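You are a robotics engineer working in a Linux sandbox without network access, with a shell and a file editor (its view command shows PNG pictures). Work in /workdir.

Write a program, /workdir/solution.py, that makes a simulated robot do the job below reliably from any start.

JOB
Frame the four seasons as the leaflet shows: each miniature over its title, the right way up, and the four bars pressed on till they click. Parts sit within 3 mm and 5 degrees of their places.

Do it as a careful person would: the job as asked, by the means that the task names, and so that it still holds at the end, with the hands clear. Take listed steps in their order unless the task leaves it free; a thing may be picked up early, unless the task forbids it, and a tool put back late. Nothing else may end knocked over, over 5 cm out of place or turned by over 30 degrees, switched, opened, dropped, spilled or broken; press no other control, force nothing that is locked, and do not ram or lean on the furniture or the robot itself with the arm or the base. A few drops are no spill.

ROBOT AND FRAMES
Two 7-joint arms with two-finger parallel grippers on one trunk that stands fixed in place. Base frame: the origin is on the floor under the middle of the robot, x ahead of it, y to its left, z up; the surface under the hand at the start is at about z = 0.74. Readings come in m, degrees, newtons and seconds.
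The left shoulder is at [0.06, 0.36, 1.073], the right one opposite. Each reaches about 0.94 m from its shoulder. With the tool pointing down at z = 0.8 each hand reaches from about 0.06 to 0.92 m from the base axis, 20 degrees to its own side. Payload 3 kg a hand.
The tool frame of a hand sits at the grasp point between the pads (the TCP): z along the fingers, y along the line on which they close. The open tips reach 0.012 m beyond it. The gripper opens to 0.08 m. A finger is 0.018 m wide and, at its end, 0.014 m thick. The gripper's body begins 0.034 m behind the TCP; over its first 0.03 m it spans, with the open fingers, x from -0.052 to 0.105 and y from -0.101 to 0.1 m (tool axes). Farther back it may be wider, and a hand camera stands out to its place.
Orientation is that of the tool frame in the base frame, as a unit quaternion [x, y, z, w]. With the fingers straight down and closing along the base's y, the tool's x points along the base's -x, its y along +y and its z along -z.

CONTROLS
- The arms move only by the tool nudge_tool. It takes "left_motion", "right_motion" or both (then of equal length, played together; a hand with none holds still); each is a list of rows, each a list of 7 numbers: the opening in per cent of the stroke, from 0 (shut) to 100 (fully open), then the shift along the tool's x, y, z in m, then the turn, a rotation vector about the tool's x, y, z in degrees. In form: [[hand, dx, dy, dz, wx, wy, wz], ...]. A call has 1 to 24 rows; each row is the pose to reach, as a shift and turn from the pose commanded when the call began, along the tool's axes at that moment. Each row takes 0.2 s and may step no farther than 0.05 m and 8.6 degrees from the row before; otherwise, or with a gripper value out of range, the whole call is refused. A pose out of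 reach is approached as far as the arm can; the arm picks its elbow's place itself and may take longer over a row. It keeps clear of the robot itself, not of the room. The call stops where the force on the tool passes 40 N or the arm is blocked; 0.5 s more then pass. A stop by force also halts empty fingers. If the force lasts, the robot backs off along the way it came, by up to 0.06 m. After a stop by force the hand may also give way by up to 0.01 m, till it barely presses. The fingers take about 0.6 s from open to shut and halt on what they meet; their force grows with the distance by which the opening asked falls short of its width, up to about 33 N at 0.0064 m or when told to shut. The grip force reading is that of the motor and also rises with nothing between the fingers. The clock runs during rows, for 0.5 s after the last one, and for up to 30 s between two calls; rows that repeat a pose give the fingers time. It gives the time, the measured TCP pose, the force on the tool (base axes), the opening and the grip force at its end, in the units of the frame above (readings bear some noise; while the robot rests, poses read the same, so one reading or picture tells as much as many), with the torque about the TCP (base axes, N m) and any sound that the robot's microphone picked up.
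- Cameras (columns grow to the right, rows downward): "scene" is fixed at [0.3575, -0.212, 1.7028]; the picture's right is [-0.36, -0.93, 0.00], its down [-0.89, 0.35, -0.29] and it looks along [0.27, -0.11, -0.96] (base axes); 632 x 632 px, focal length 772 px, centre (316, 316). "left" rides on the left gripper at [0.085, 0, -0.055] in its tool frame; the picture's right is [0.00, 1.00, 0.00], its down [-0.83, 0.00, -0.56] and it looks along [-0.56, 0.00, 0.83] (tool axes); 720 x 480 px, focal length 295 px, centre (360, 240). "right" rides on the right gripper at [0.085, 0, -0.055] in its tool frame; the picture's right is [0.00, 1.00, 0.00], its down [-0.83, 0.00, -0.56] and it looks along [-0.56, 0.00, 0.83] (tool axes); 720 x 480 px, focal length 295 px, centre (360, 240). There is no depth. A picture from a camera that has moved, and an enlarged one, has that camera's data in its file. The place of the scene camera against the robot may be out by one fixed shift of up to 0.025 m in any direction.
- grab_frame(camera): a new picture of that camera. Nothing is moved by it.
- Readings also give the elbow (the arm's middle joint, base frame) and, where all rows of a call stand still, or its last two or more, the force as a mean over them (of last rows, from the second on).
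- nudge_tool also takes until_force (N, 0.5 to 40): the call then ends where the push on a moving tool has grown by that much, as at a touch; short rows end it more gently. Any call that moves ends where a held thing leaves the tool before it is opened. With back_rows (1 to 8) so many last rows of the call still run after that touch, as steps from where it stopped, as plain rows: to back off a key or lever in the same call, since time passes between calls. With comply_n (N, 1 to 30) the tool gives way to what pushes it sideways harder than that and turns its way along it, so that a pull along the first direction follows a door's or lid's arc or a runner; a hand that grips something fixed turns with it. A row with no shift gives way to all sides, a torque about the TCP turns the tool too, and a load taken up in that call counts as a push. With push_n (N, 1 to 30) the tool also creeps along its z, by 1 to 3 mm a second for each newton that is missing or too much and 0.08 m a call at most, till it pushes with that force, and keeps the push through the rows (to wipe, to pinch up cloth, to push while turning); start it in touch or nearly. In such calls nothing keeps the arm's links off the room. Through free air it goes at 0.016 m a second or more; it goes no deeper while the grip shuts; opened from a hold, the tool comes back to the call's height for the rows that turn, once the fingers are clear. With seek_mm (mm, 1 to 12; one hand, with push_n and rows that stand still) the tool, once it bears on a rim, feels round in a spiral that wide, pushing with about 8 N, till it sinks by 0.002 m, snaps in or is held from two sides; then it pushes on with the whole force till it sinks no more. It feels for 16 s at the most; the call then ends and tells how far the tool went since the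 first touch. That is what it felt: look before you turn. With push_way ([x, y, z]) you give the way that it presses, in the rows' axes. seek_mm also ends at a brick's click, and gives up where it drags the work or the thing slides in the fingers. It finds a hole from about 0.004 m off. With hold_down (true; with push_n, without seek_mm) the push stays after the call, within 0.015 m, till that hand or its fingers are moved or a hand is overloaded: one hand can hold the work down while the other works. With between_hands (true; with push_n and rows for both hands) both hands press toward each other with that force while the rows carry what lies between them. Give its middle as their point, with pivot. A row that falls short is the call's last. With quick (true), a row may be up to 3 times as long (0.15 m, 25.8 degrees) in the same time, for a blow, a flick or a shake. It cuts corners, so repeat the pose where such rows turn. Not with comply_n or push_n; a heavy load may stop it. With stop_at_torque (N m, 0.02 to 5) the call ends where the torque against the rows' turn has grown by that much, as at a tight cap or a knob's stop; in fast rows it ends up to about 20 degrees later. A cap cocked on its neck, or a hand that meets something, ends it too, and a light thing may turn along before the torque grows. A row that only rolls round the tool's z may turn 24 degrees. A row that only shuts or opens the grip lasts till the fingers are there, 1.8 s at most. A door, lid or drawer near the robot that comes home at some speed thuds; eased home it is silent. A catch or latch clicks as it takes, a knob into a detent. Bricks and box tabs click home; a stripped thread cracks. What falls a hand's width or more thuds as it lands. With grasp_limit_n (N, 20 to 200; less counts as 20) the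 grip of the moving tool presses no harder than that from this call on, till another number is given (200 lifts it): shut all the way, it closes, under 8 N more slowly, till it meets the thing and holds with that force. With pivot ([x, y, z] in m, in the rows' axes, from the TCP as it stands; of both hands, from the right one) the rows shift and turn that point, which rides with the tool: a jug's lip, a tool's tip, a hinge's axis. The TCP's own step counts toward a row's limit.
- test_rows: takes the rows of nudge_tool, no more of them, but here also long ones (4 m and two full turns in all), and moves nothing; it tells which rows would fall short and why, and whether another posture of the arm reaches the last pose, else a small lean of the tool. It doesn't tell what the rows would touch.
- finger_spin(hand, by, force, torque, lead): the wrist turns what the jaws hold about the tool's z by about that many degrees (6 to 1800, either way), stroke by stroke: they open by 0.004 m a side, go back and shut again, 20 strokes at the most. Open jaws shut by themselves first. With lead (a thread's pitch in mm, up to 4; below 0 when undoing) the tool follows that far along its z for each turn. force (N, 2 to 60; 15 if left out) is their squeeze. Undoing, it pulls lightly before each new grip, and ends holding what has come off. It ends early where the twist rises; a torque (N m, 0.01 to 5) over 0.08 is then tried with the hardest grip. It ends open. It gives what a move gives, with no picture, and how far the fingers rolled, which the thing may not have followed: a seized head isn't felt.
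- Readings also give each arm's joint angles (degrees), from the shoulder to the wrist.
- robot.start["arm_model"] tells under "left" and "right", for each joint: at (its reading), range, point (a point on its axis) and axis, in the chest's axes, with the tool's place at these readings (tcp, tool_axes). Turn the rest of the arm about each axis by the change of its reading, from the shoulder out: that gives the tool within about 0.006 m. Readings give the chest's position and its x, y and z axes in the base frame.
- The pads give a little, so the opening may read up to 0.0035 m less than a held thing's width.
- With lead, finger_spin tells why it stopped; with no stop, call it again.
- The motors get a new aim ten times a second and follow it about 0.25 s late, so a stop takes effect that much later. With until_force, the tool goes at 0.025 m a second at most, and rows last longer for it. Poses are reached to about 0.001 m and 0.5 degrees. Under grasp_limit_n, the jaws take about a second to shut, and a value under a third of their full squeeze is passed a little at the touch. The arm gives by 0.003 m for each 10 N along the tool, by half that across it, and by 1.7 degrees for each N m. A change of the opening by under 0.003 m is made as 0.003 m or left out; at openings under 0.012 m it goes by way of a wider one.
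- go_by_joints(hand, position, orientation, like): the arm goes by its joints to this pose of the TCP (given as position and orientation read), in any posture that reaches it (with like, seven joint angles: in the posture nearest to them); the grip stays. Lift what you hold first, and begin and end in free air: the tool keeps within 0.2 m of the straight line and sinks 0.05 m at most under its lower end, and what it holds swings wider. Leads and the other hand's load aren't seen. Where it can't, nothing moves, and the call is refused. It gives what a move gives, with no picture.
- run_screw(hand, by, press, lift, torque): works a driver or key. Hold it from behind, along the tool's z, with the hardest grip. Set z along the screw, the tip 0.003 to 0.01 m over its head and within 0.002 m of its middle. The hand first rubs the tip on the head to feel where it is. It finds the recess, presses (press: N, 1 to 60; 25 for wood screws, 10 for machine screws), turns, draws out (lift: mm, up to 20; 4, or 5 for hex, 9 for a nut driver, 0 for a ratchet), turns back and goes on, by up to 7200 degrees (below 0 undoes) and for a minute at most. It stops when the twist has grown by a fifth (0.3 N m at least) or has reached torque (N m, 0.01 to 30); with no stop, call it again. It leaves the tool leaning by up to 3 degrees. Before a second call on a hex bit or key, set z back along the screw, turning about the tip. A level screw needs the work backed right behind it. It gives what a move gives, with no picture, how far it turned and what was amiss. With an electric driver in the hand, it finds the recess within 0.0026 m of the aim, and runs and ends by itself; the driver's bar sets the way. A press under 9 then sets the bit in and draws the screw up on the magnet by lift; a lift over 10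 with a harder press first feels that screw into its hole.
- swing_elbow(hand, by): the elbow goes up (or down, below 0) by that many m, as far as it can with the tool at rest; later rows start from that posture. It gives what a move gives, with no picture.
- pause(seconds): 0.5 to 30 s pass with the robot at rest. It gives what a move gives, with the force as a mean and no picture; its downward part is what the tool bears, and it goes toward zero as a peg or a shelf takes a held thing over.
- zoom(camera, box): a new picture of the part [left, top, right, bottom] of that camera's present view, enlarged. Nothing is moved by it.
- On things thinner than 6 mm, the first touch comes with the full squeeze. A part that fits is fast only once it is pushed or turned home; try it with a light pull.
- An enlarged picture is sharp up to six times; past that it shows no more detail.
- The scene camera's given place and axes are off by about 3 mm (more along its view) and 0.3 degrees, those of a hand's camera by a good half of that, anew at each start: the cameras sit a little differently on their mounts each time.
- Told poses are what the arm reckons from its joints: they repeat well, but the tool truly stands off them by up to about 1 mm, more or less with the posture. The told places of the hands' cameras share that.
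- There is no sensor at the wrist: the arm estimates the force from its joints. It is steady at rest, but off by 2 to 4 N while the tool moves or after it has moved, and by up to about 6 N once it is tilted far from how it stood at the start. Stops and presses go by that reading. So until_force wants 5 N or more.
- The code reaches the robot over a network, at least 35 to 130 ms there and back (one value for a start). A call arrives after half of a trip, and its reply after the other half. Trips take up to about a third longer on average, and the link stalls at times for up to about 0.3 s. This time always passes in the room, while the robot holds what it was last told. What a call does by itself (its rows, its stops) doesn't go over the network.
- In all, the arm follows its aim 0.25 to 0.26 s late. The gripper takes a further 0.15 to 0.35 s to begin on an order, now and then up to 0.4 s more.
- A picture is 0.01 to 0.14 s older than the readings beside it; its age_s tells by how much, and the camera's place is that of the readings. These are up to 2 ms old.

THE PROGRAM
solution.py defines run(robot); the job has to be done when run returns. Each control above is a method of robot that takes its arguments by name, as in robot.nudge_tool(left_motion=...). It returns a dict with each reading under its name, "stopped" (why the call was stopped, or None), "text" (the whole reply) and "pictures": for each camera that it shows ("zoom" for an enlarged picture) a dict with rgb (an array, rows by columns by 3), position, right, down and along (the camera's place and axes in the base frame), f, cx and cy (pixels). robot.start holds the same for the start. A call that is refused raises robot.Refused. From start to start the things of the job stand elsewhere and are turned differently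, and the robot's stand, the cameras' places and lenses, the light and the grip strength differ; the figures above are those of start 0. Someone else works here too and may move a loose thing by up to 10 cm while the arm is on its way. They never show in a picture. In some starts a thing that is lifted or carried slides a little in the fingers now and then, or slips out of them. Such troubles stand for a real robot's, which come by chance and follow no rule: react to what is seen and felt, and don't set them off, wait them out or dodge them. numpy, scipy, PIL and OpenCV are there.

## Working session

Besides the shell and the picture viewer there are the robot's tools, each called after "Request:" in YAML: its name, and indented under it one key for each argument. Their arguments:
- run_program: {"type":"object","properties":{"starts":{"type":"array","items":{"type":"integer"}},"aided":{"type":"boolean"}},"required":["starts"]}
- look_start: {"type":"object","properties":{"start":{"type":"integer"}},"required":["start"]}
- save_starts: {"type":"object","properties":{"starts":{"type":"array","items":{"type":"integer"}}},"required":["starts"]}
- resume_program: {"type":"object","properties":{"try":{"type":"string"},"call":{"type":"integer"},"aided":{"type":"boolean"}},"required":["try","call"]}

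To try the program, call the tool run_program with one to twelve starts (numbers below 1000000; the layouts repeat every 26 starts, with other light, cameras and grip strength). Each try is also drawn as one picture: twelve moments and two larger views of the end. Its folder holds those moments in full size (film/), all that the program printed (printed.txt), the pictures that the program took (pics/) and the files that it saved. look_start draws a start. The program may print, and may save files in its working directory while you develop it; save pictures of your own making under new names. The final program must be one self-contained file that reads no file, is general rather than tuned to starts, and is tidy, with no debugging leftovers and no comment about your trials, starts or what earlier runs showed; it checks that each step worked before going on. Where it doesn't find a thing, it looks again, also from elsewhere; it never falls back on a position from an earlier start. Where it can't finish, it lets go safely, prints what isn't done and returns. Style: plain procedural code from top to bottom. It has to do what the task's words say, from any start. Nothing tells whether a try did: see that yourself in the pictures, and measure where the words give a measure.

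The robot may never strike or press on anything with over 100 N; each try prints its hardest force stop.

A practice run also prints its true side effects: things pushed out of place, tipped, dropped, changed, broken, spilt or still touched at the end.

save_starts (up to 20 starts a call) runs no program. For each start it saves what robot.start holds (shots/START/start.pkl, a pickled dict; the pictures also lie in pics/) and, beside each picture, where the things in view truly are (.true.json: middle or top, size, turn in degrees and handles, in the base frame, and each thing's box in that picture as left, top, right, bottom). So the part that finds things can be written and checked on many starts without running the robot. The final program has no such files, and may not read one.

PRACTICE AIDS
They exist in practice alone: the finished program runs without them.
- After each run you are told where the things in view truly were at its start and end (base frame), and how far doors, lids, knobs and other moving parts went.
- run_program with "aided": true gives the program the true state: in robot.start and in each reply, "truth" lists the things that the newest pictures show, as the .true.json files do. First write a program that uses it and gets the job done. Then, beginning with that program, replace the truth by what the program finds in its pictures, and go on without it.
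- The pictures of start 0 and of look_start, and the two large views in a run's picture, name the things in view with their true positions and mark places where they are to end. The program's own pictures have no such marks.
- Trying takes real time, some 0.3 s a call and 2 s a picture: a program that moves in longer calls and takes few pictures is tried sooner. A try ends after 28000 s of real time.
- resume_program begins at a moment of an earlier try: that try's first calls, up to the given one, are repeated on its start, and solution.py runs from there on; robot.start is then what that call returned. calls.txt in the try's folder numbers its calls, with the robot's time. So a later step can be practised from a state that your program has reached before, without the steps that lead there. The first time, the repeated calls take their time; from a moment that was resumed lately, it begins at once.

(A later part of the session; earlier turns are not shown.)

```bash
cd /workdir; cat dev/src/p3.py
```

```text
# ---------------------------------------------------------------- room for the hand

def hand_pose(stance):
    """The hand's pose for a stance: x, y, z, then yaw, pitch and roll from straight down."""
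    pose = shift(*stance[:3])
    pose[:3, :3] = Rotation.from_euler("ZYX", stance[3:], degrees=True).as_matrix()
    return pose @ DOWN


def bearing(point):
    return np.degrees(np.arctan2(point[1] - SHOULDER[1], point[0] - SHOULDER[0]))


def stance_of(pose):
    yaw, pitch, roll = Rotation.from_matrix((pose @ DOWN)[:3, :3]).as_euler("ZYX", degrees=True)
    return np.r_[pose[:3, 3], wrapped(yaw, bearing(pose[:3, 3]) + np.mean(YAW_RANGE) - 180), pitch, roll]


def wrist_of(pose):
    axis = pose[:3, 2]
    flange = pose[:3, 3] - 0.207 * axis
    return flange + 0.088 * unit(np.cross(axis, np.cross(SHOULDER - flange, axis)))


def stretch(pose):
    return np.linalg.norm(wrist_of(pose) - SHOULDER)


def bend(pose):
    """The angle between forearm and hand; where it is small, the elbow swings about wildly."""
    way = wrist_of(pose) - SHOULDER
    length, level = np.linalg.norm(way), np.hypot(*way[:2])
    at_wrist = np.arccos(min((length ** 2 + FOREARM ** 2 - UPPER_ARM ** 2) / (2 * length * FOREARM), 1))
    outward = np.arctan2(pose[:2, 2] @ way[:2] / level, -pose[2, 2])
    return 90 - FOREARM_KINK - np.degrees(at_wrist - np.arctan2(way[2], level) + outward)


def in_reach(pose):
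    yaw = stance_of(pose)[3] - bearing(pose[:3, 3])
    return REACH[0] < stretch(pose) < REACH[1] and YAW_RANGE[0] < yaw < YAW_RANGE[1] and bend(pose) > LEAST_BEND


def skin(box, face):
    """The box's corners and a grid of points on one of its level faces (1: low z, 2: high z)."""
    pose, low, high = box
    xs, ys = (np.linspace(low[k], high[k], int((high[k] - low[k]) / 0.008) + 2) for k in (0, 1))
    return np.vstack([corners(box), placed(pose, list(itertools.product(xs, ys, [box[face][2]])))])


@functools.cache
def hand_skin(opening):
    return np.vstack([skin(box, 2) for box in hand_boxes(np.eye(4), opening)])


@functools.cache
def underside(kind):
    points = skin(block(np.eye(4), SIZE[kind]), 1)
    return points[points[:, 2] == 0]


def seat_pose(world, seat):
    return world.board @ seat_on_board(seat)


def seat_error(world, seat, pose):
    """The part's pose as seen from its seat; a bar may lie either way round."""
    error = between(seat_pose(world, seat), pose)
    if SEATS[seat][0] not in SEASONS and error[0, 0] < 0:
        error = error @ turn(z=180)
    return untwist(error)


def lies_in_seat(world, seat, pose):
    return (abs(seat_error(world, seat, pose)) < (0.0025, 0.0025, 0.0035, 3, 3, 3)).all()


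def free_seats(world, kind=None):
    return [seat for seat, (wanted, *_) in enumerate(SEATS)
            if seat not in world.filled and UPRIGHT.get(kind, kind) in (None, wanted)]


def seated_boxes(world):
    return [block(seat_pose(world, seat), SIZE[SEATS[seat][0]]) for seat in world.filled]


def loose_boxes(world, apart_from=None):
    return [block(part.pose, SIZE[part.kind]) for part in world.loose if part is not apart_from]


def board_boxes(world):
    pegs = [block(world.board @ shift(x, y), (0.006, 0.006, PEG_TOP)) for x, y in PEGS]
    return [block(world.board, BOARD), block(world.board, MAT)] + pegs + seated_boxes(world)


def room(world, pose, points, boxes):
    """The least gap of points that ride on the hand from table, wall, leaflet and the boxes."""
    points = placed(pose, points)
    x, y, height = (points - (0, 0, world.table)).T
    lean = np.radians(LEAFLET_LEAN)
    gaps = [height.min(), y.min() - world.wall - 0.006, wrist_of(pose)[1] - world.wall - 0.11,
            np.maximum((world.foot - x) * np.cos(lean) + height * np.sin(lean), world.side - y).min()]
    low = points[height < 0.065]
    return min(gaps + [gap_to(box, low).min() for box in boxes if len(low)])


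def clutter_gap(world, points):
    """The least gap of the points from things that are no part of the kit."""
    aside = world.clutter.query(points[:, :2], distance_upper_bound=0.05)[0]
    return min(np.maximum(aside, points[:, 2] - world.table - CLUTTER_HEIGHT).min(), 0.05)


# ---------------------------------------------------------------- room for the elbow

def arm_model(start):
    """The right arm in the base frame: joint readings and ranges, their axes, and the hand's pose."""
    model, chest = start["arm_model"]["right"], shift(*start["chest position"])
    chest[:3, :3] = np.transpose(start["chest axes"])
    hand = shift(*model["tcp"])
    hand[:3, :3] = Rotation.from_matrix(np.transpose(model["tool_axes"])).as_matrix()
    axes = np.array(model["axis"]) @ chest[:3, :3].T
    return Record(at=np.array(model["at"]), range=np.transpose(model["range"]), hand=chest @ hand,
                  points=placed(chest, model["point"]), axes=axes / np.linalg.norm(axes, axis=1, keepdims=True))


def arm_at(arm, joints):
    """The hand's pose at these joint angles, a point on each joint's axis, and the axes."""
    turns = Rotation.from_rotvec(arm.axes * (joints - arm.at)[:, None], degrees=True).as_matrix()
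    link, points, axes = np.eye(4), [], []
    for point, axis, rotation in zip(arm.points, arm.axes, turns):
        points.append(placed(link, point))
        axes.append(link[:3, :3] @ axis)
        step = shift(*point - rotation @ point)
        step[:3, :3] = rotation
        link = link @ step
    return link @ arm.hand, np.array(points), np.array(axes)


def joints_for(arm, joints, pose, swing=0.0):
    """The joint angles that reach the pose by the least change, with the third one swung by so much."""
    for wish in (swing, 0, 0, 0):
        hand, points, axes = arm_at(arm, joints)
        slopes = np.vstack([np.cross(axes, hand[:3, 3] - points).T, axes.T])
        inverse = slopes.T @ np.linalg.inv(slopes @ slopes.T + 1e-5 * np.eye(6))
        error = np.r_[(pose - hand)[:3, 3], Rotation.from_matrix(pose[:3, :3] @ hand[:3, :3].T).as_rotvec()]
        idle = (np.eye(7) - inverse @ slopes)[2]
        change = np.degrees(inverse @ error) + idle * wish / max(idle[2], 0.1)
        joints = np.clip(joints + change * min(1, 15 / (abs(change).max() + 1e-9)), *arm.range)
    return joints


def swing_wanted(joints):
    """How far the third joint is from where it holds the elbow a little inward of the arm's plane."""
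    return -np.clip(1.5 * joints[1], 0, 35) - joints[2]


def elbow_room(world, joints):
    _, points, axes = arm_at(world.arm, joints)
    return points[3, 1] - world.wall - np.dot(ELBOW_SIZE, (abs(axes[3, 1]), np.hypot(*axes[3, ::2])))


def steady_rows(world, poses):
    """How many of the poses the arm can pass before its elbow strays or nears the wall."""
    joints = world.joints
    for count, pose in enumerate(poses):
        joints = joints_for(world.arm, joints, pose)
        if abs(swing_wanted(joints)) > 32 or elbow_room(world, joints) < 0.04:
            return count
    return len(poses)


# ---------------------------------------------------------------- moving

def pose_in(reply, hand):
    pose = shift(*reply[hand + "_position"])
    pose[:3, :3] = Rotation.from_quat(reply[hand + "_orientation"]).as_matrix()
    return pose


def rows_for(start, poses, opening):
    return [[100 * opening / STROKE, *untwist(between(start, pose)).tolist()] for pose in poses]


def send(world, poses, **options):
    """Moves the right hand through the poses and keeps track of where it is."""
    reply = world.robot.nudge_tool(right_motion=rows_for(world.hand, poses, world.opening), **options)
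    world.hand = pose_in(reply, "right") if reply["stopped"] else poses[-1]
    world.joints, world.width = np.array(reply["right_joint angles"]), reply["right_gripper_width"]
    world.clicked |= any(sound in reply["text"] for sound in ("snap", "click"))
    return reply


def tuck_elbow(world):
    """Swings the elbow back to its safe place, in short moves so that the hand stays where it is."""
    orientation = Rotation.from_matrix(world.hand[:3, :3]).as_quat().tolist()
    for _ in range(8):
        joints = world.joints
        for _ in range(3):
            joints = joints_for(world.arm, joints, world.hand, np.clip(0.8 * swing_wanted(joints), -6, 6))
        if abs(joints[2] - world.joints[2]) < 3:
            return
        try:
            reply = world.robot.go_by_joints(hand="right", position=world.hand[:3, 3].tolist(),
                                             orientation=orientation, like=joints.tolist())
        except world.robot.Refused:
            return
        world.joints = np.array(reply["right_joint angles"])
        if reply["stopped"]:
            world.hand = pose_in(reply, "right")
            raise Trouble(f"the elbow was stopped: {reply['stopped']}")


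def shares(change, step):
    """How much of a shift and turn is made by each row, easing in and out."""
    count = max(np.linalg.norm(change[:3]) / step, np.linalg.norm(change[3:]) / 6.8)
    speeds = np.r_[0.5, np.ones(int(count)), 0.5]
    return np.cumsum(speeds) / speeds.sum() if count > 0.005 else []


def sweep(stances, step):
    """Poses along straight legs between the stances."""
    return [hand_pose(start + (end - start) * share)
            for start, end in zip(stances, stances[1:]) for share in shares(end - start, step)]


def follow(world, stances, step, free_height=np.inf):
    """Moves through the stances and comes to rest; nothing is meant to be touched on the way.

    The elbow drifts as the hand moves. Above the free height it is tucked back whenever need be.
    """
    poses = sweep(stances, step) + [hand_pose(stances[-1])] * 3
    while poses:
        rows = poses[:24]
        if world.hand[2, 3] > free_height and steady_rows(world, rows) < len(rows):
            tuck_elbow(world)
        steady = steady_rows(world, rows)
        stops = [count + 1 for count, pose in enumerate(rows) if pose[2, 3] > free_height]
        if stops and steady < len(rows):
            rows = rows[:max([stops[0]] + [count for count in stops if count <= steady])]
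        reply, poses = send(world, rows), poses[len(rows):]
        if reply["stopped"]:
            raise Trouble(f"a move was stopped: {reply['stopped']}")
    if np.linalg.norm(reply["right_position"] - stances[-1][:3]) > 0.008:
        world.hand = pose_in(reply, "right")
        raise Trouble("the hand fell short of its place")


def move(world, goal, step=0.01):
    follow(world, [stance_of(world.hand), stance_of(goal)], step)


def touch(world, goal, force=7):
    """Goes slowly straight to the goal or until the hand meets something; tells whether it did."""
    poses = sweep([stance_of(world.hand), stance_of(goal)], 0.002)[-22:]
    return bool(send(world, poses + [goal] * 2, until_force=force)["stopped"])


def set_opening(world, opening):
    world.opening = min(opening, STROKE)
    send(world, [world.hand] * 4)


def legs(start, end, height):
    """Ways between two stances, no lower than the height: straight, or turning the hand at some spot."""
    first, last = (np.r_[stance[:2], max(stance[2], height), stance[3:]] for stance in (start, end))
    yield [first, last]
    for lean, spot in itertools.product((1, 0), (first[:2], last[:2], (first[:2] + last[:2]) / 2, *TURNING_SPOTS)):
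        yaws = np.clip([first[3], last[3]], *(bearing(spot) + np.array(YAW_RANGE)))
        yield [first, *(np.r_[spot, s[2], yaw, lean * s[4:]] for s, yaw in zip((first, last), yaws)), last]


def travel(world, goal):
    """Takes the hand, and what it holds, to the goal by the lowest route that keeps clear."""
    start, end = stance_of(world.hand), stance_of(goal)
    points, boxes = hand_skin(world.width), loose_boxes(world, world.held)
    if world.board is not None:
        boxes += board_boxes(world)
    heights = (0.10, 0.16)
    if world.held:
        points = np.vstack([points, placed(world.grip, underside(world.held.kind))])
        heights = (0.042, 0.052, 0.07, 0.10)
    drop = max(pose[2, 3] - placed(pose, points)[:, 2].min() for pose in (world.hand, goal))
    least_bend = min(EASY_BEND, bend(world.hand), bend(goal)) - 3
    routes = []
    for height, leg in ((height, leg) for height in heights for leg in legs(start, end, world.table + drop + height)):
        poses = sweep(leg, 0.02) + [hand_pose(leg[-1])]
        gaps = np.array([min(room(world, pose, points, boxes), clutter_gap(world, placed(pose, points)))
                         for pose in poses])
        cost = (40 * np.maximum(0.011 - gaps, 0).sum() + 100 * max(max(map(stretch, poses)) - REACH[1], 0)
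                + 0.03 * max(least_bend - min(map(bend, poses)), 0))
        routes.append((cost + 3 * height + 0.001 * len(poses), leg, height))
        if cost == 0:
            break
    _, leg, height = min(routes, key=lambda route: route[0])
    follow(world, [start, *leg, end], 0.025 if world.held else 0.04, world.table + drop + height - 0.002)


def move_left(world, goal, opening, step=0.03):
    """Moves the left hand straight to the goal; gives its opening there."""
    change = untwist(between(world.left, goal))
    poses = [world.left @ twist(change * share) for share in shares(change, step)] + [goal] * 4
    while poses:
        rows, poses = poses[:24], poses[24:]
        reply = world.robot.nudge_tool(left_motion=rows_for(world.left, rows, opening))
        world.left = pose_in(reply, "left") if reply["stopped"] else rows[-1]
        if reply["stopped"]:
            raise Trouble(f"the left hand was stopped: {reply['stopped']}")
    return reply["left_gripper_width"]


# ---------------------------------------------------------------- looking

def look(world, box=None):
    """A picture from the right hand, with the corrected pose of its camera."""
    if box is None:
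        picture = world.robot.grab_frame(camera="right")["pictures"]["right"]
    else:
        picture = world.robot.zoom(camera="right", box=[int(value) for value in box])["pictures"]["zoom"]
    view = make_view(picture, [])
    world.hand = view.told @ np.linalg.inv(LENS)
    view.screen, view.camera = hand_boxes(world.hand, world.width), view.told @ world.mount
    return view


def look_at(world, box):
    """An enlarged picture of the box."""
    pixels = project(world.frame, world.hand @ LENS @ world.mount, corners(box))
    size = np.array(world.frame.rgb.shape[1::-1])
    low = np.clip(pixels.min(0) - 25, 0, size - (180, 120))
    return look(world, [*low, *np.clip(pixels.max(0) + 25, low + (180, 120), size)])


def go_to_see(world, target, distance, yaw, pitch):
    """Brings the target into the clear part of the picture; tells whether the hand could go there."""
    pose = hand_pose([0, 0, 0, yaw, pitch, 0])
    pose[:3, 3] = target - pose[:3, :3] @ (LENS[:3, 3] + distance * CLEAR_SIGHT)
    possible = in_reach(pose) and bend(pose) > EASY_BEND and room(world, pose, hand_skin(STROKE), []) > 0.01
    if possible:
        travel(world, pose)
    return possible


def fit_part(world, view, part, guess, propped, reach=0.004):
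    """The part's pose near the guess, and the quality of the fit."""
    if part.kind in SEASONS:
        return fit_face(view, world.faces.get(part.kind, part.face), guess, np.eye(4),
                        PROPPED_MINIATURE if propped else LYING_FLAT)
    boxes = [] if propped else loose_boxes(world, part) + seated_boxes(world)
    return fit_bar(view, part.kind, guess, np.eye(4), PROPPED_BAR if propped else LYING_FLAT, boxes, reach)


def fit_board(world, view, guess, reach):
    boxes = seated_boxes(world) + loose_boxes(world, world.held)
    if world.held:
        boxes.append(block(world.hand @ world.grip, SIZE[world.held.kind] + (0.004, 0.002, 0)))
    boxes = [(pose, low, high - (0, 0, 0.0015)) for pose, low, high in boxes]
    return fit(view, board_marks(world.filled), guess, (0.01, 0.01, 0.002, 0.2, 0.2, 3), boxes, reach)


def find_board(world, view):
    plan = plan_view(view, view.camera, AREA, world.table + MAT[2], 0.003)
    score, middle, yaw = best_matches(plan, {"board": board_pattern(0.003, world.filled)}, 4, plan.seen)["board"]
    world.board = lying(*middle[:2], world.table, yaw)
    pose, quality = fit_board(world, view, world.board, 0.008)
    if score < 0.55 or quality < 0.6:
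        raise Trouble("the backboard is not in sight")
    world.board = lying(*pose[:2, 3], world.table, yaw_of(pose))


def within_limits(world, plan, margin=0.0):
    """The cells of the plan that are seen and lie clear of the leaflet and the wall."""
    x, y = plan.points[..., 0], plan.points[..., 1]
    return plan.seen & (np.maximum(world.foot - x, world.side - y) > margin) & (y > world.wall + margin)


def missing(world, kind):
    """How many parts of this kind are neither seated nor known to lie loose."""
    seats = free_seats(world, kind)
    return len(seats) and len(seats) - sum(free_seats(world, part.kind) == seats for part in world.loose)


def check_bars(world, view):
    """Strikes off bars that no longer show in their seats."""
    for seat in list(world.filled):
        if SEATS[seat][0] not in SEASONS and lacks_stripe(view, SEATS[seat][0], seat_pose(world, seat)):
            del world.filled[seat]


def check_windows(world, view):
    """Strikes off miniatures that no longer show in their windows, and takes up those that newly do."""
    for seat, kind in enumerate(SEASONS):
        face = skin(block(seat_pose(world, seat), SIZE[kind]), 2)
        if kind in world.faces and hidden(view.camera[:3, 3], face, loose_boxes(world)).mean() < 0.1:
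            pose, quality = fit_face(view, world.faces[kind], seat_pose(world, seat), np.eye(4), LYING_FLAT)
            if quality < 0.6 or not lies_in_seat(world, seat, pose):
                world.filled.pop(seat, None)
            elif seat not in world.filled:
                yield Record(kind=kind, pose=pose, face=None, sure=True, propped=False)


def seek_miniature(world, view, kind):
    """Searches round the place where a miniature was last seen; it may have fallen onto something."""
    steps = sorted(itertools.product(np.arange(-2, 3) * 0.06, repeat=2), key=np.linalg.norm)
    for step in steps:
        point = np.r_[world.last_seen[kind][:2, 3] + step, world.table + 0.012]
        if in_picture(view, project(view, view.camera, point)):
            pose, quality = seek_face(view, world.faces[kind], point)
            if quality > 0.75 and -0.02 < pose[2, 3] - world.table < 0.06:
                yield Record(kind=kind, pose=pose, face=None, sure=False, propped=True)
                return


def sight_miniatures(world, view):
    """The miniatures that are not yet seated; only those that lie flat on the table are sure."""
    patterns = {kind: miniature_pattern(kind, 0.0025) for kind in SEASONS if missing(world, kind)}
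    plan = plan_view(view, view.camera, AREA, world.table + SIZE[SEASONS[0]][2], 0.0025)
    for kind, (score, middle, yaw) in best_matches(plan, patterns, 8, within_limits(world, plan)).items():
        guess = lying(*middle[:2], world.table, yaw)
        if kind in world.faces:
            pose, quality = fit_face(view, world.faces[kind], guess, np.eye(4), LYING_FLAT)
            sure = quality > 0.75 and gap_to(block(world.board, BOARD), pose[:3, 3]) > 0.02
        else:
            pose, quality = fit(view, part_marks(kind), guess, LYING_FLAT, [], 0.004)
            sure = score > 0.7 and quality > 0.3
        if sure:
            pose = lying(*pose[:2, 3], world.table, yaw_of(pose))
            yield Record(kind=kind, pose=pose, face=face_picture(view, view.rgb, pose), sure=True, propped=False)
        elif kind in world.faces:
            yield from seek_miniature(world, view, kind)


def sight_bars(world, view):
    """The stripes that may belong to loose bars, as if these lay flat on the table."""
    plan = plan_view(view, view.camera, AREA, world.table + SIZE["long bar"][2], 0.001)
    seated = [block(seat_pose(world, seat) @ shift(z=SIZE[SEATS[seat][0]][2]), SIZE[SEATS[seat][0]] * (1, 0.5, 0.01))
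              for seat in world.filled if SEATS[seat][0] not in SEASONS]
    for middle, yaw, length in find_stripes(plan, within_limits(world, plan, 0.008)):
        for kind in BARS:
            if -0.013 < length - SIZE[kind][0] < 0.025 and not hidden(view.camera[:3, 3], middle[None], seated)[0]:
                guess = lying(*middle[:2], world.table, yaw)
                pose, quality = fit_bar(view, kind, guess, np.eye(4), LYING_FLAT, [], 0.002)
                sure = quality > 0.6 and gap_to(block(world.board, BOARD), placed(guess, underside(kind))).min() > 0
                pose = lying(*pose[:2, 3], world.table, yaw_of(pose)) if sure else guess
                yield Record(kind=kind, pose=pose, sure=sure, propped=False)


def sight_fallen_bars(world, view):
    """Brown strips that may be missing bars on their sides or tops, as if these lay flat on the table."""
    patterns = {bar: strip_pattern(f"fallen {bar}", 0.002) for bar in BARS if missing(world, bar)}
    if not patterns:
        return
    plan = plan_view(view, view.camera, AREA, world.table + SIZE["fallen long bar"][2], 0.002)
    brown = within_limits(world, plan)
    brightness, warmth, greenness = (plan.tones[brown] - np.median(plan.tones[brown], axis=0)).T
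    known = hidden(view.camera[:3, 3], plan.points[brown], seated_boxes(world) + loose_boxes(world), 0.001)
    brown[brown] = (brightness < 0.2) & (warmth > 0.2) & (greenness < 0.04) & ~known
    for _ in range(3):
        plan.tones = np.float32(brown)
        bar, (score, middle, yaw) = max(best_matches(plan, patterns, 2, brown).items(), key=lambda match: match[1][0])
        if score < 0.6:
            return
        guess = lying(*middle[:2], world.table, yaw)
        kind = f"upturned {bar}" if shows_holes(view, bar, guess) else f"fallen {bar}"
        pose, quality = fit_bar(view, kind, guess, np.eye(4), LYING_FLAT, [], 0.004)
        brown &= gap_to(block(guess, SIZE[kind]), plan.points) > 0.008
        yield Record(kind=kind, pose=pose if quality > 0.6 else guess, sure=False, propped=False)


def stripe_ends(kind, pose):
    length, _, height = SIZE[kind]
    return placed(pose, [(-length / 2, 0, height), (length / 2, 0, height)])


def bar_between(kind, first, last):
    """The pose of a bar whose stripe runs through the two points."""
    x, y, z = last - first
    return (shift(*(first + last) / 2) @ turn(z=np.degrees(np.arctan2(y, x)))
            @ turn(y=-np.degrees(np.arctan2(z, np.hypot(x, y)))) @ shift(z=-SIZE[kind][2]))


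def sight_plane(part, eye):
    """The downward normal of the plane through the eye and the bar's stripe."""
    normal = unit(np.cross(*stripe_ends(part.kind, part.pose) - eye))
    return normal if normal[2] < 0 else -normal


def triangulate(world, view, part, eye):
    """A bar's pose from where its stripe was seen from the eye and is seen in this view; with its quality."""
    ends, near, normal = stripe_ends(part.kind, part.pose), view.camera[:3, 3], sight_plane(part, eye)
    guesses = [bar_between(part.kind, *ends + (eye - ends) * np.array(lifts)[:, None] / (eye - ends)[:, 2:])
               for lifts in itertools.product(np.arange(0, 0.045, 0.01), repeat=2)]
    pose, _ = max((fit_part(world, view, part, guess, True) for guess in guesses), key=lambda result: result[1])
    rays = stripe_ends(part.kind, pose) - near
    pose = bar_between(part.kind, *near + rays * ((eye - near) @ normal / (rays @ normal))[:, None])
    return fit_bar(view, part.kind, pose, np.eye(4), TRIANGULATED, [], 0.001)


def inspect(world, part, eye):
    """Looks closely at a part, seen before from the eye, that may lie on something; tells whether it is there."""
    if part.kind in SEASONS:
        way, slant, distance, good = -part.pose[:3, 2], 30, 0.15, 0.75
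    else:
        way, slant, distance, good = unit(unit(part.pose[:3, 3] - eye) + 0.6 * sight_plane(part, eye)), 0, 0.2, 0.55
    angles = itertools.product(yaw_of(part.pose) + np.arange(0, 360, 45), (15, 0, -15, -30))
    angles = sorted(angles, key=lambda pair: abs(
        angle_between(way, hand_pose([0, 0, 0, *pair, 0])[:3, :3] @ CLEAR_SIGHT) - slant) + abs(pair[1]) / 5)
    if any(go_to_see(world, part.pose[:3, 3] + (0, 0, 0.025), distance, *pair) for pair in angles[:14]):
        view = look(world)
        pose, quality = (fit_part(world, view, part, part.pose, True) if part.kind in SEASONS
                         else triangulate(world, view, part, eye))
        heights = placed(pose, underside(part.kind))[:, 2] - world.table
        if quality > good and -0.008 < heights.min() < 0.045:
            raised = heights.max() > 0.007
            if raised or not part.sure:
                part.pose = pose if raised else lying(*pose[:2, 3], world.table, yaw_of(pose))
            part.propped = raised and not any(lies_in_seat(world, seat, pose) for seat in free_seats(world, part.kind))
            return True
    return part.sure


def survey(world, overview, suspect=None):
    """Finds the board, the loose parts, the limits of the table and what else stands on it.

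    Doubtful parts, and those of the suspect kind, get a second look from close by.
    """
    set_opening(world, STROKE)
    travel(world, hand_pose(overview))
    view = look(world, OVERVIEW_BOX)
    world.loose = []
    find_board(world, view)
    check_bars(world, view)
    plan = plan_view(view, view.camera, AREA, world.table, 0.002)
    world.wall, world.side, world.foot, world.front, bare = find_limits(plan, world.board)
    for sight in (sight_bars, sight_fallen_bars, check_windows, sight_miniatures):
        for part in sorted(sight(world, view), key=lambda part: not part.sure):
            if missing(world, part.kind):
                if part.sure and part.kind != suspect or inspect(world, part, view.camera[:3, 3]):
                    world.loose.append(part)
                    world.last_seen[part.kind] = part.pose
    points = plan.points[~bare & within_limits(world, plan, 0.01)]
    points = points[points[:, 0] > world.front + 0.01]
    known = hidden(view.camera[:3, 3], points, board_boxes(world) + loose_boxes(world), 0.008)
    world.clutter = cKDTree(points[~known, :2])


def calibrate(world):
    """Finds how the camera truly sits on the hand, and the table's height, from views of the board."""
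    views, edges, boxes = [], [], loose_boxes(world)
    for yaw, pitch in CALIBRATION_VIEWS:
        if go_to_see(world, world.board[:3, 3], 0.27, bearing(world.board[:3, 3]) + yaw, pitch):
            view = look_at(world, block(world.board, BOARD))
            seen, quality = fit(view, board_marks({}), world.board, (0.01, 0.01, 0.01, 1, 1, 2),
                                boxes, 0.008)
            if quality > 0.7:
                views.append(view)
                edges.append(find_edges(view, board_marks({}), seen, boxes, 0.0007))
    if len(views) < 4:
        raise Trouble("too few good views of the backboard")

    def errors(values):
        mount, board, *wobbles = map(twist, values.reshape(-1, 6))
        return np.concatenate([misses(view, view.told @ mount @ wobble, world.board @ board, found)
                               for view, wobble, found in zip(views, wobbles, edges)])

    spread = np.ravel([(0.003, 0.003, 0.005, 0.2, 0.2, 0.2), (0.01, 0.01, 0.001, 0.01, 0.01, 2)]
                      + [(0.0003, 0.0003, 0.0003, 0.04, 0.04, 0.04)] * len(views))
    values = np.zeros(len(spread))
    for tolerance in (30, 3):
        values = adjust(errors, values, spread, np.concatenate([trust_in(found) for found in edges]), tolerance)
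    if np.quantile(abs(errors(values)), 0.85) > 2.5:
        raise Trouble("the views of the backboard do not agree")
    world.mount, world.table = twist(values[:6]), world.table + values[8]
    world.calibrated = True
```

```bash
cd /workdir; cat dev/src/p4.py
```

```text
# ---------------------------------------------------------------- choosing a grip

def make_grasp(kind, side, along=0, skew=0, pitch=0, roll=0):
    """A grip: the hand's pose in the part's frame before and after the pads have squared the part."""
    length, width, height = SIZE[kind]
    depth = 0.009 if kind in SEASONS else 0.0095 if roll else 0.007
    middle, tool = turn(z=side) @ shift(-along, 0, height - depth / 2), DOWN @ shift(z=depth / 2 - TIP)
    span = length if side % 180 else width
    slant, tilt = np.radians(abs(skew)), np.radians(abs(roll))
    opening = span / np.cos(slant) + 0.022 * np.tan(slant) + depth * np.sin(tilt) + 0.010
    return Record(pose=middle @ turn(z=skew) @ turn(y=pitch) @ turn(x=roll) @ tool,
                  squared=middle @ turn(y=pitch) @ tool, span=span, opening=round(opening, 3),
                  cost=abs(pitch) + 2 * abs(roll) + 2 * abs(skew) + 400 * abs(along) + 0.1 * (side % 180))


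def upright_grasps(kind):
    """Grips that can set the part into its seat, with its near end in the camera's view."""
    if kind in SEASONS:
        choices = itertools.product((0, 90, 180, 270), (0, -0.008, 0.008))
    else:
        choices = itertools.product((0, 180), (0.032, 0.045) if kind == "long bar" else (0, 0.015, 0.03))
    return [make_grasp(kind, *choice) for choice in choices]


def leaning_grasps(kind):
    if kind in SEASONS:
        choices = itertools.product((0, 90, 180, 270), (0, -0.01, 0.01), range(-24, 25, 6),
                                    range(-40, 41, 8), (0, -5, 5))
    else:
        choices = itertools.product((0, 180), (0, -0.02, 0.02, -0.04, 0.04), (0,),
                                    range(-30, 31, 10), range(-33, 34, 3))
    grasps = [make_grasp(kind, *choice) for choice in choices]
    return sorted((grasp for grasp in grasps if grasp.opening < STROKE + 0.005), key=lambda grasp: grasp.cost)


def hand_room(world, hand, opening, boxes):
    """The room that the hand has at this pose and on its approach; below 0 if out of reach."""
    poses = [hand, hand @ shift(z=-APPROACH)]
    if not all(in_reach(pose) for pose in poses):
        return -1.0
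    return min(room(world, pose, hand_skin(min(opening, STROKE)), boxes) for pose in poses)


def direct_grasp(world, part, pose, seat):
    """The best upright grip that works both at this pose and at the seat, if there is one."""
    others = loose_boxes(world, part)
    neighbours = seated_boxes(world) if part.kind in SEASONS else []
    rated = []
    for grasp in upright_grasps(part.kind):
        gap = hand_room(world, pose @ grasp.pose, grasp.opening, others + board_boxes(world))
        if gap > 0.002 and part.kind not in UPRIGHT:
            hand = seat_pose(world, seat) @ grasp.pose
            gap = min(gap, hand_room(world, hand, grasp.span + 0.006, others + neighbours))
        if gap > 0.002:
            crowding = clutter_gap(world, placed(pose @ grasp.pose, hand_skin(grasp.opening)))
            rated.append((grasp.cost - 8000 * min(gap, 0.005) - 1000 * min(crowding, 0.01), grasp))
    return min(rated, key=lambda rating: rating[0])[1] if rated else None


def leeway(world, part, pose):
    """How far the part, at this pose, would lie from other things and from the leaflet and the wall."""
    points = placed(pose, underside(part.kind))
    x, y, _ = points.T
    boxes = loose_boxes(world, part) + [block(world.board, BOARD)]
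    return min(y.min() - world.wall, np.maximum(world.foot - x, world.side - y).min(), x.min() - world.front + 0.03,
               clutter_gap(world, points), *(gap_to(box, points).min() for box in boxes))


def free_places(world, part):
    """Places on the bare table for the part, the nearest first."""
    places = []
    for x, y, spin in itertools.product(np.arange(world.front + 0.03, world.foot - 0.07, 0.025),
                                        np.arange(world.wall + 0.13, 0.1, 0.03), range(-180, 180, 45)):
        pose = lying(x, y, world.table, yaw_of(part.pose) + spin)
        if leeway(world, part, pose) > 0.027 and bend(pose @ DOWN) > EASY_BEND:
            places.append((np.linalg.norm(pose[:2, 3] - part.pose[:2, 3]) + abs(spin) / 1500, pose))
    return [pose for _, pose in sorted(places, key=lambda place: place[0])]


def possible_grasps(world, part, boxes):
    """The grips that can take the part where it lies, each with its room; the best first."""
    rated = []
    for grasp in leaning_grasps(part.kind):
        if len(rated) >= 12 and grasp.cost > min(rating[0] for rating in rated) + 50:
            break
        gap = hand_room(world, part.pose @ grasp.pose, grasp.opening, boxes)
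        if gap > 0.001:
            rated.append((grasp.cost - 10000 * min(gap, 0.005), gap, grasp))
    return [(gap, grasp) for _, gap, grasp in sorted(rated, key=lambda rating: rating[0])[:12]]


def detour(world, part, seat, away_from=None):
    """A grip that can take the part and a free place from which an upright grip will do, or None."""
    boxes = loose_boxes(world, part) + board_boxes(world)
    places = [place for place in free_places(world, part)
              if away_from is None or gap_to(block(place, SIZE[part.kind]), away_from[:3, 3]) > 0.10]
    for gap, grasp in possible_grasps(world, part, boxes):
        for place in places:
            hand = place @ grasp.squared
            if bend(hand) > EASY_BEND and hand_room(world, hand, grasp.span + 0.012, boxes) > min(gap, 0.003) - 0.0005:
                if direct_grasp(world, part, place, seat):
                    return grasp, place
    return None


def next_seat(world, kind=None):
    """The first free seat (for this kind) in the leaflet's order; of two for like bars, the nearer one."""
    seats = free_seats(world, kind or SEATS[free_seats(world)[0]][0])
    return min(seats, key=lambda seat: seat_pose(world, seat)[0, 3])


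def way_for(world, part, seat):
    """A grip for the part and the free place that it has to go to first (or None); None if there is no way."""
    for _ in range(0 if part.propped else 1 if part.kind in SEASONS else 2):
        grasp = direct_grasp(world, part, part.pose, seat)
        if grasp:
            return grasp, None
        if part.kind not in SEASONS:
            part.pose = part.pose @ turn(z=180)
    return detour(world, part, seat)


def next_move(world, seat):
    """The part to deal with, the grip for it (None: it cannot be taken) and where it has to go first.

    Parts that have fallen come first, then the one for this seat, then those that are in its way.
    """
    def distance(part, pose):
        return gap_to(block(part.pose, SIZE[part.kind]), pose[:3, 3])

    fallen = [part for part in world.loose if part.propped or part.kind in UPRIGHT]
    due = sorted((part for part in world.loose if seat in free_seats(world, part.kind)),
                 key=lambda part: np.linalg.norm(part.pose[:2, 3] - world.board[:2, 3]))
    ways = []
    for part in fallen + due:
        way = way_for(world, part, next_seat(world, part.kind))
        if way and (way[1] is None or part in fallen):
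            return part, *way
        ways += [(part, *way)] if way else []
    if ways:
        return ways[0]
    if not due:
        raise Trouble(f"no {SEATS[seat][0]} is in sight")
    for part in sorted(world.loose, key=lambda part: distance(part, due[0].pose)):
        if part is not due[0] and distance(part, due[0].pose) < 0.10:
            way = detour(world, part, next_seat(world, part.kind), away_from=due[0].pose)
            if way:
                return part, *way
    return due[0], None, None


def best_drag(world, part):
    """The shift that gains the part the most room, without bumping into anything on the way."""
    def gain(slide):
        gaps = [leeway(world, part, shift(*slide * share) @ part.pose) for share in np.linspace(0, 1, 9)]
        if min(gaps) < min(gaps[0], 0.004) - 0.0005:
            return -1.0
        x, y = part.pose[:2, 3] + slide
        return min(gaps[-1], 0.03) + 0.3 * (min(world.foot - x, 0.1) + min(y - world.wall, 0.1))

    slides = [length * np.array([np.cos(way), np.sin(way)])
              for length in (0.02, 0.04, 0.07) for way in np.radians(range(0, 360, 15))]
    return shift(*max(slides, key=gain))


def dragging_hand(world, part, slide):
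    """The most upright pose of the shut hand that rests on the part and has room all along the slide."""
    boxes, tips = loose_boxes(world, part) + board_boxes(world), corners(block(shift(z=TIP), (0.018, 0.028, 0)))
    top = placed(part.pose, (0, 0, SIZE[part.kind][2]))
    angles = itertools.product(yaw_of(part.pose) + np.arange(0, 360, 15), range(-56, 57, 8), range(-40, 41, 8))
    for yaw, pitch, roll in sorted(angles, key=lambda angles: np.hypot(*angles[1:])):
        hand = hand_pose([0, 0, 0, yaw, pitch, roll])
        points = placed(hand, tips)
        hand[:3, 3] = top - points[points[:, 2] < points[:, 2].min() + 0.001].mean(0)
        if all(hand_room(world, pose, 0, boxes) > 0.003 for pose in (hand, slide @ hand)):
            return hand
    raise Trouble(f"there is no way to get at the {part.kind}")


# ---------------------------------------------------------------- taking and setting down

def measure_loose(world, part):
    """Measures the part close up; the first close look at a miniature also learns its painting."""
    view = look_at(world, block(part.pose, SIZE[part.kind]))
    pose, quality = fit_part(world, view, part, part.pose, part.propped, 0.008)
    if quality > 0.55 and part.kind in SEASONS and part.kind not in world.faces:
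        boxes = loose_boxes(world, part) + seated_boxes(world)
        pose, quality = fit(view, bevel_marks(part.kind), pose, NEARLY_FLAT, boxes, 0.002)
        if quality > 0.55:
            world.faces[part.kind] = face_picture(view, softened(view, pose), pose)
    if quality < 0.55 or np.linalg.norm((pose - part.pose)[:3, 3]) > 0.014:
        raise Trouble(f"the {part.kind} is no longer where it was")
    part.pose = pose


def measure_grip(world, exact=True):
    """Finds how the held part sits in the hand by now."""
    kind = world.held.kind
    if abs(world.width - world.span) > 0.005:
        raise Trouble(f"the {kind} is not between the fingers")
    view = look_at(world, block(world.hand @ world.grip, SIZE[kind]))
    if kind in SEASONS:
        starts = [(0, 0, z, 0, pitch, 0) for z in (0, 0.005) for pitch in (0, -10, 10)]
        frame, quality = fit_face(view, world.faces[kind], world.hand, world.grip, HELD_SQUARE, starts)
    else:
        frame, quality = None, 0
        for z, pitch in itertools.product((0, 0.004), (0, -3, 3, -6, 6)):
            if quality < 0.88:
                start = twist((0, 0, z, 0, pitch, 0))
                pose, rating = fit_bar(view, kind, world.hand, start @ world.grip, HELD_SQUARE, [], 0.002, exact)
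                if rating > quality:
                    frame, quality = pose @ start, rating
    if quality < 0.7:
        raise Trouble(f"the {kind} has shifted in the fingers")
    world.grip = between(world.hand, frame) @ world.grip


def hand_for(world, pose):
    """The hand's pose that brings the held part to this pose."""
    return pose @ np.linalg.inv(world.grip)


def take_hold(world, part, grasp):
    world.handled, world.clicked = part.kind, False
    set_opening(world, grasp.opening)
    travel(world, part.pose @ grasp.pose @ shift(z=-APPROACH))
    measure_loose(world, part)
    move(world, part.pose @ grasp.pose @ shift(z=-0.016))
    if touch(world, part.pose @ grasp.pose):
        raise Trouble(f"the fingers met something at the {part.kind}")
    set_opening(world, grasp.span + 0.001)
    set_opening(world, 0)
    if not -0.005 < world.width - grasp.span < 0.012:
        raise Trouble(f"the {part.kind} is not between the fingers")
    world.held, world.span, world.grip = part, grasp.span, np.linalg.inv(grasp.squared)


def pick(world, part, grasp):
    take_hold(world, part, grasp)
    move(world, shift(z=0.012) @ world.hand, 0.005)
    measure_grip(world, exact=False)


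def drag(world, part):
    """Draws a part that cannot be taken into the open, under the shut fingertips."""
    slide = best_drag(world, part)
    hand = dragging_hand(world, part, slide)
    world.handled = part.kind
    set_opening(world, 0)
    travel(world, hand @ shift(z=-APPROACH))
    move(world, shift(z=0.008) @ hand)
    if not touch(world, shift(z=-0.008) @ hand, 6):
        raise Trouble(f"the fingers missed the {part.kind}")
    move(world, slide @ shift(z=-0.0015) @ world.hand, 0.003)
    move(world, shift(z=0.01) @ world.hand)
    move(world, world.hand @ shift(z=-APPROACH))


def let_go(world, play):
    """Opens the fingers a little and draws the hand back along them."""
    set_opening(world, world.width + play)
    if world.held:
        world.last_seen[world.held.kind], world.held = world.hand @ world.grip, None
    move(world, world.hand @ shift(z=-APPROACH))


def set_aside(world, place):
    travel(world, hand_for(world, place @ shift(z=0.02)))
    with contextlib.suppress(Trouble):
        measure_grip(world, exact=False)
    move(world, hand_for(world, place @ shift(z=0.01)))
    touch(world, hand_for(world, place @ shift(z=-0.002)), 5)
    world.held.pose = place
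    let_go(world, 0.012)


def put_down(world):
    """Sets the held part down on the nearest free place."""
    world.held.pose = world.hand @ world.grip
    boxes = loose_boxes(world, world.held) + board_boxes(world)
    for place in free_places(world, world.held):
        if hand_room(world, hand_for(world, place), world.span + 0.012, boxes) > 0.001:
            return set_aside(world, place)
    raise Trouble(f"there is no free place for the {world.held.kind}")


def take_back(world, part, middle, chuck):
    """Lets the left hand roll the bar a quarter turn toward upright, and takes it with the right one."""
    rolled = UPRIGHT[part.kind] if "fallen" in part.kind else f"fallen {UPRIGHT[part.kind]}"
    for roll, kind in ((90, rolled), (-90, rolled), (0, part.kind)):
        move_left(world, chuck, 0)
        move_left(world, chuck @ turn(z=roll), 0)
        part.kind, part.pose, part.propped = kind, middle @ shift(z=-SIZE[kind][2] / 2), True
        with contextlib.suppress(Trouble):
            return take_hold(world, part, upright_grasps(kind)[0])
        set_opening(world, 0.04)
        move(world, middle @ DOWN @ shift(z=-0.06))
    raise Trouble(f"the {part.kind} could not be taken from the left hand")


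def roll_bar(world):
    """Hands the held bar end first to the left hand, and gets it back rolled by a quarter turn."""
    part, (length, width, height) = world.held, SIZE[world.held.kind]
    if world.grip[0, 0] > 0:
        world.grip = world.grip @ turn(z=180)
    travel(world, hand_for(world, lying(*HANDOVER)))
    measure_grip(world, exact=False)
    middle = world.hand @ world.grip @ shift(z=height / 2)
    chuck = middle @ shift(length / 2 - 0.008) @ turn(y=90) @ DOWN
    try:
        move_left(world, chuck @ shift(z=-0.06), 0.05)
        move_left(world, chuck, 0.05, 0.008)
        move_left(world, chuck, width + 0.004)
        if abs(move_left(world, chuck, 0) - width) > 0.005:
            raise Trouble(f"the left hand missed the {part.kind}")
        let_go(world, 0.015)
        take_back(world, part, middle, chuck)
    finally:
        move_left(world, world.left, 0.05)
        move_left(world, world.left @ shift(z=-0.06), 0.05)
        move_left(world, chuck @ shift(z=-0.08), 0.05)
        move_left(world, hand_pose(LEFT_REST), STROKE)
    measure_grip(world, exact=False)


def recover(world):
    """After a trouble: sets down what the hand still holds and draws the hand back."""
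    with contextlib.suppress(Trouble, world.robot.Refused):
        set_opening(world, world.opening)
        if world.held and world.width > 0.01:
            move(world, shift(z=0.012) @ world.hand, 0.005)
            return put_down(world)
    with contextlib.suppress(Trouble, world.robot.Refused):
        set_opening(world, world.opening)
        if world.held and world.width > 0.01:
            touch(world, shift(z=world.table + TIP - world.hand[2, 3]) @ world.hand, 5)
        let_go(world, 0.01)


# ---------------------------------------------------------------- seating

def measure_board(world):
    view = look(world)
    pose, quality = fit_board(world, view, world.board, 0.004)
    if quality < 0.55:
        raise Trouble("the backboard is no longer where it was")
    world.board = pose
    return view


def line_up(world, seat, height):
    """Hovers the held part over its seat until a fresh look shows it in line."""
    for _ in range(5):
        measure_board(world)
        measure_grip(world)
        error = seat_error(world, seat, world.hand @ world.grip) - (0, 0, height, 0, 0, 0)
        if (abs(error) < (0.002, 0.002, 0.003, 1.5, 1.5, 1)).all():
            return
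        move(world, hand_for(world, seat_pose(world, seat) @ shift(z=height)), 0.003)
    raise Trouble(f"the {world.held.kind} would not line up with its seat")


def lower(world, seat, height):
    """Brings the lined-up part down till it meets something; gives the widest gap left under it."""
    def over(gap, slide, dip):
        way = np.sign(world.grip[0, 0])
        return hand_for(world, seat_pose(world, seat) @ shift(way * slide, 0, gap) @ turn(y=way * dip))

    steps = END_FIRST if world.held.kind == "short bar" else ((height - 0.002, 0, 0),)
    follow(world, [stance_of(world.hand)] + [stance_of(over(*step)) for step in steps], 0.001)
    touch(world, over(-0.005, steps[-1][1], 0), 11)
    measure_grip(world)
    return placed(between(seat_pose(world, seat), world.hand @ world.grip), underside(world.held.kind))[:, 2].max()


def insert(world, seat):
    """Sets the held part into its window or onto its pegs and lets go of it."""
    part = world.held
    height = {"long bar": 0.015, "short bar": 0.031}.get(part.kind, 0.010)
    travel(world, hand_for(world, seat_pose(world, seat) @ shift(z=0.032)))
    for _ in range(4):
        line_up(world, seat, height)
        if lower(world, seat, height) < (0.003 if part.kind in SEASONS else 0.006):
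            part.pose = seat_pose(world, seat)
            return let_go(world, 0.005)
        move(world, hand_for(world, seat_pose(world, seat) @ shift(z=height)), 0.003)
    raise Trouble(f"the {part.kind} would not go into its seat")


def hover(world, seat):
    """Brings the empty hand to where it would be after letting go of the part in this seat."""
    hands = [seat_pose(world, seat) @ grasp.pose for grasp in upright_grasps(SEATS[seat][0])]
    best = max(hands, key=lambda hand: min(hand_room(world, hand, 0.03, []), 0.01))
    travel(world, best @ shift(z=-APPROACH))


def press_home(world, seat):
    """Presses a bar that sits on its pegs with the shut fingertips, until it clicks."""
    top = seat_pose(world, seat) @ shift(z=SIZE[SEATS[seat][0]][2])
    hand = top @ turn(z=180 * round(yaw_of(between(top, world.hand @ DOWN)) / 180)) @ DOWN @ shift(z=-TIP)
    set_opening(world, 0)
    for force, along in ((32, 0), (36, 0), (36, 0.02), (36, -0.02)):
        if not world.clicked:
            move(world, hand @ shift(along, 0, -0.007))
            send(world, [world.hand @ shift(z=0.001 * row) for row in range(1, 25)], until_force=force)
            move(world, world.hand @ shift(z=-0.007))
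    move(world, hand @ shift(z=-APPROACH))
    if not world.clicked:
        raise Trouble(f"the {SEATS[seat][0]} did not click")
    world.clicked = False


def finish(world, seat, part):
    """Checks from close by that the part lies in its seat, and presses a bar home."""
    view = measure_board(world)
    home = seat_pose(world, seat)
    pose, quality = fit_part(world, view, part, home, True)
    if quality < 0.6 or not lies_in_seat(world, seat, pose):
        raise Trouble(f"the {part.kind} does not lie right in its seat")
    if part.kind in SEASONS:
        home = fit(view, top_marks(shift(), part.kind, 0.003), home, IN_SEAT, [], 0.001)[0]
    else:
        press_home(world, seat)
    world.loose = [other for other in world.loose if other is not part]
    world.filled[seat] = between(world.board, home)


# ---------------------------------------------------------------- the job

def advance(world):
    """Seats the next part, or moves one part to where it is easier to take."""
    seat = next_seat(world)
    for part in [] if any(part.propped for part in world.loose) else world.loose:
        if part.kind == SEATS[seat][0] and lies_in_seat(world, seat, part.pose):
            hover(world, seat)
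            return finish(world, seat, part)
    part, grasp, place = next_move(world, seat)
    if grasp is None:
        return drag(world, part)
    pick(world, part, grasp)
    if place is not None:
        set_aside(world, place)
    elif part.kind in UPRIGHT:
        roll_bar(world)
        put_down(world)
    else:
        insert(world, seat)
        finish(world, seat, part)


def work(world):
    """Looks and advances in turn, until all is seated or no more headway is made."""
    setbacks = 0
    for _ in range(45):
        try:
            survey(world, OVERVIEWS[setbacks // 2 % len(OVERVIEWS)], world.handled if setbacks else None)
            if len(world.filled) == len(SEATS) or setbacks > 7:
                return
            if world.calibrated:
                advance(world)
            else:
                calibrate(world)
            setbacks = 0
        except (Trouble, world.robot.Refused) as trouble:
            print(f"Looking again: {trouble}.")
            setbacks += 1
            recover(world)


def run(robot):
    world = Record(robot=robot, arm=arm_model(robot.start), joints=np.array(robot.start["right_joint angles"]),
                   hand=pose_in(robot.start, "right"), left=pose_in(robot.start, "left"), width=STROKE, opening=STROKE,
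                   held=None, span=None, grip=None, handled=None, clicked=False,
                   frame=make_view(robot.start["pictures"]["right"], []), mount=np.eye(4), calibrated=False,
                   table=TABLE_HEIGHT, wall=AREA[2], side=AREA[2], foot=AREA[1], front=AREA[0],
                   clutter=cKDTree(np.zeros((0, 2))), board=None, filled={}, loose=[], faces={}, last_seen={})
    with contextlib.suppress(Trouble):
        move_left(world, hand_pose(LEFT_REST), STROKE, 0.04)
    work(world)
    undone = [SEATS[seat][0] for seat in free_seats(world)]
    print(f"Not done: {', '.join(undone)}." if undone else "The four seasons are framed.")
```

```bash
cd /workdir; sed -n 145,172p dev/src/p2.py; cat dev/ov.py; ls runs/041_start63 | head -100
```

```text
            near = near[runs == runs[abs(steps).argmin()]]
            middle = np.average(points[near], axis=0, weights=weights[near])
            along = np.linalg.svd(points[near] - middle, full_matrices=False)[2][0]
        steps = (points[near] - middle) @ along
        middle = middle + along * (steps.min() + steps.max()) / 2
        if all(np.linalg.norm(middle - other[0]) > 0.008 for other in stripes):
            stripes.append((middle, np.degrees(np.arctan2(along[1], along[0])), np.ptp(steps)))
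    return stripes


def find_limits(plan, board):
    """The y of the wall and of the leaflet's side, the x of its foot and of the table's front; the bare table."""
    warmth = cv2.GaussianBlur(plan.tones[..., 1], (0, 0), 1)
    on_board = local(board, plan.points)
    middle_strip = (abs(on_board[..., 0]) < 0.005) & (abs(on_board[..., 1]) < 0.06) & plan.seen
    table = np.quantile(warmth[plan.seen], 0.25)
    bare = (warmth < table + 0.4 * (np.median(warmth[middle_strip]) - table)) & plan.seen
    _, labels, stats, _ = cv2.connectedComponentsWithStats(bare.astype(np.uint8))
    bare = labels == 1 + stats[1:, cv2.CC_STAT_AREA].argmax()
    x, y = plan.points[..., 0], plan.points[..., 1]
    wall = np.median(np.where(bare, y, np.inf).min(0)[bare.sum(0) > 0.2 / plan.cell])
    across = (y[:, 0] > wall + 0.18) & (y[:, 0] < wall + 0.50)
    foot = np.quantile(np.where(bare, x, -np.inf).max(1)[across], 0.7) - LEAFLET_LIP
    side = y[bare & (x > foot + 0.02) & (y < wall + 0.18)].max(initial=wall)
    front = np.median(np.where(bare, x, np.inf).min(1)[across])
    return wall, side, foot, front, bare


import sys,pickle,glob
exec(''.join(open(f'/workdir/dev/src/p{k}.py').read() for k in (1,2,3,4)))
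np.set_printoptions(precision=2,suppress=True,linewidth=160)
def load(run):
    d=glob.glob(f'/workdir/runs/{run}*')[0]; return d,*pickle.load(open(d+'/P.pkl','rb'))
def view_of(d,P,n):
    p=P[n-1]; L=sorted(f for f in glob.glob(d+'/pics/*.png') if '/000_' not in f); rgb=cv2.imread(L[n-1] if len(L)==len(P) else f'{d}/v{n:03d}.jpg')[...,::-1]
    v=make_view(dict(rgb=rgb,position=p['told'][:3,3],right=p['told'][:3,0],down=p['told'][:3,1],along=p['told'][:3,2],f=p['f'],cx=p['centre'][0],cy=p['centre'][1]),hand_boxes(p['hand'],p['width']))
    v.camera=p['camera']; return v,p
def draw(im,v,marks,pose,boxes,k=1):
    e=find_edges(v,marks,pose,boxes,.0007)
    if not len(e[0]): return
    m=misses(v,v.camera,pose,e); pixel=np.linalg.norm(v.camera[:3,3]-pose[:3,3])/v.f
    for q,mm,st in zip(project(v,v.camera,placed(pose,e[0][:,:3])),m,e[3]):
        c=(0,255,0) if abs(mm)<max(.0004/pixel,.8) and st>2 else (0,255,255) if abs(mm)<max(.0004/pixel,.8) else (0,0,255)
        cv2.circle(im,(int((q[0]-.5)*16),int((q[1]-.5)*16)),20,c,-1,cv2.LINE_AA,4)
if __name__=='__main__':
    d,P,F=load(sys.argv[1]); ims=[]
    for n in map(int,sys.argv[2:]):
        v,p=view_of(d,P,n); im=v.rgb[...,::-1].astype('u1').copy()
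        for k,who,cam,pose,guess,*rest in F:
            if k==n and rest: draw(im,v,rest[0],pose,rest[1])
        cv2.putText(im,str(n),(5,25),0,.8,(255,255,255),2); ims.append(im)
    if len(ims)%2: ims.append(ims[0]*0)
    cv2.imwrite('/workdir/dev/a.png',np.vstack([np.hstack(ims[k:k+2]) for k in range(0,len(ims),2)]))
P.pkl
S.pkl
calls.txt
faces.pkl
film
film.png
log.txt
pics
printed.txt
solution.py
v001.jpg
v002.jpg
v003.jpg
v004.jpg
v005.jpg
v006.jpg
v007.jpg
v008.jpg
v009.jpg
v010.jpg
v011.jpg
v012.jpg
v013.jpg
v014.jpg
v015.jpg
v016.jpg
v017.jpg
v018.jpg
v019.jpg
v020.jpg
v021.jpg
v022.jpg
v023.jpg
v024.jpg
v025.jpg
v026.jpg
v027.jpg
v028.jpg
v029.jpg
v030.jpg
v031.jpg
v032.jpg
v033.jpg
v034.jpg
v035.jpg
v036.jpg
v037.jpg
v038.jpg
v039.jpg
v040.jpg
v041.jpg
v042.jpg
v043.jpg
v044.jpg
v045.jpg
v046.jpg
v047.jpg
v048.jpg
v049.jpg
v050.jpg
v051.jpg
v052.jpg
v053.jpg
v054.jpg
v055.jpg
v056.jpg
v057.jpg
v058.jpg
v059.jpg
v060.jpg
v061.jpg
v062.jpg
v063.jpg
v064.jpg
v065.jpg
v066.jpg
v067.jpg
v068.jpg
v069.jpg
v070.jpg
v071.jpg
v072.jpg
v073.jpg
v074.jpg
v075.jpg
v076.jpg
v077.jpg
v078.jpg
```

```bash
cd /workdir; python dev/ov.py 041_start63 60 61 63 67
```

```text
(no output)
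```

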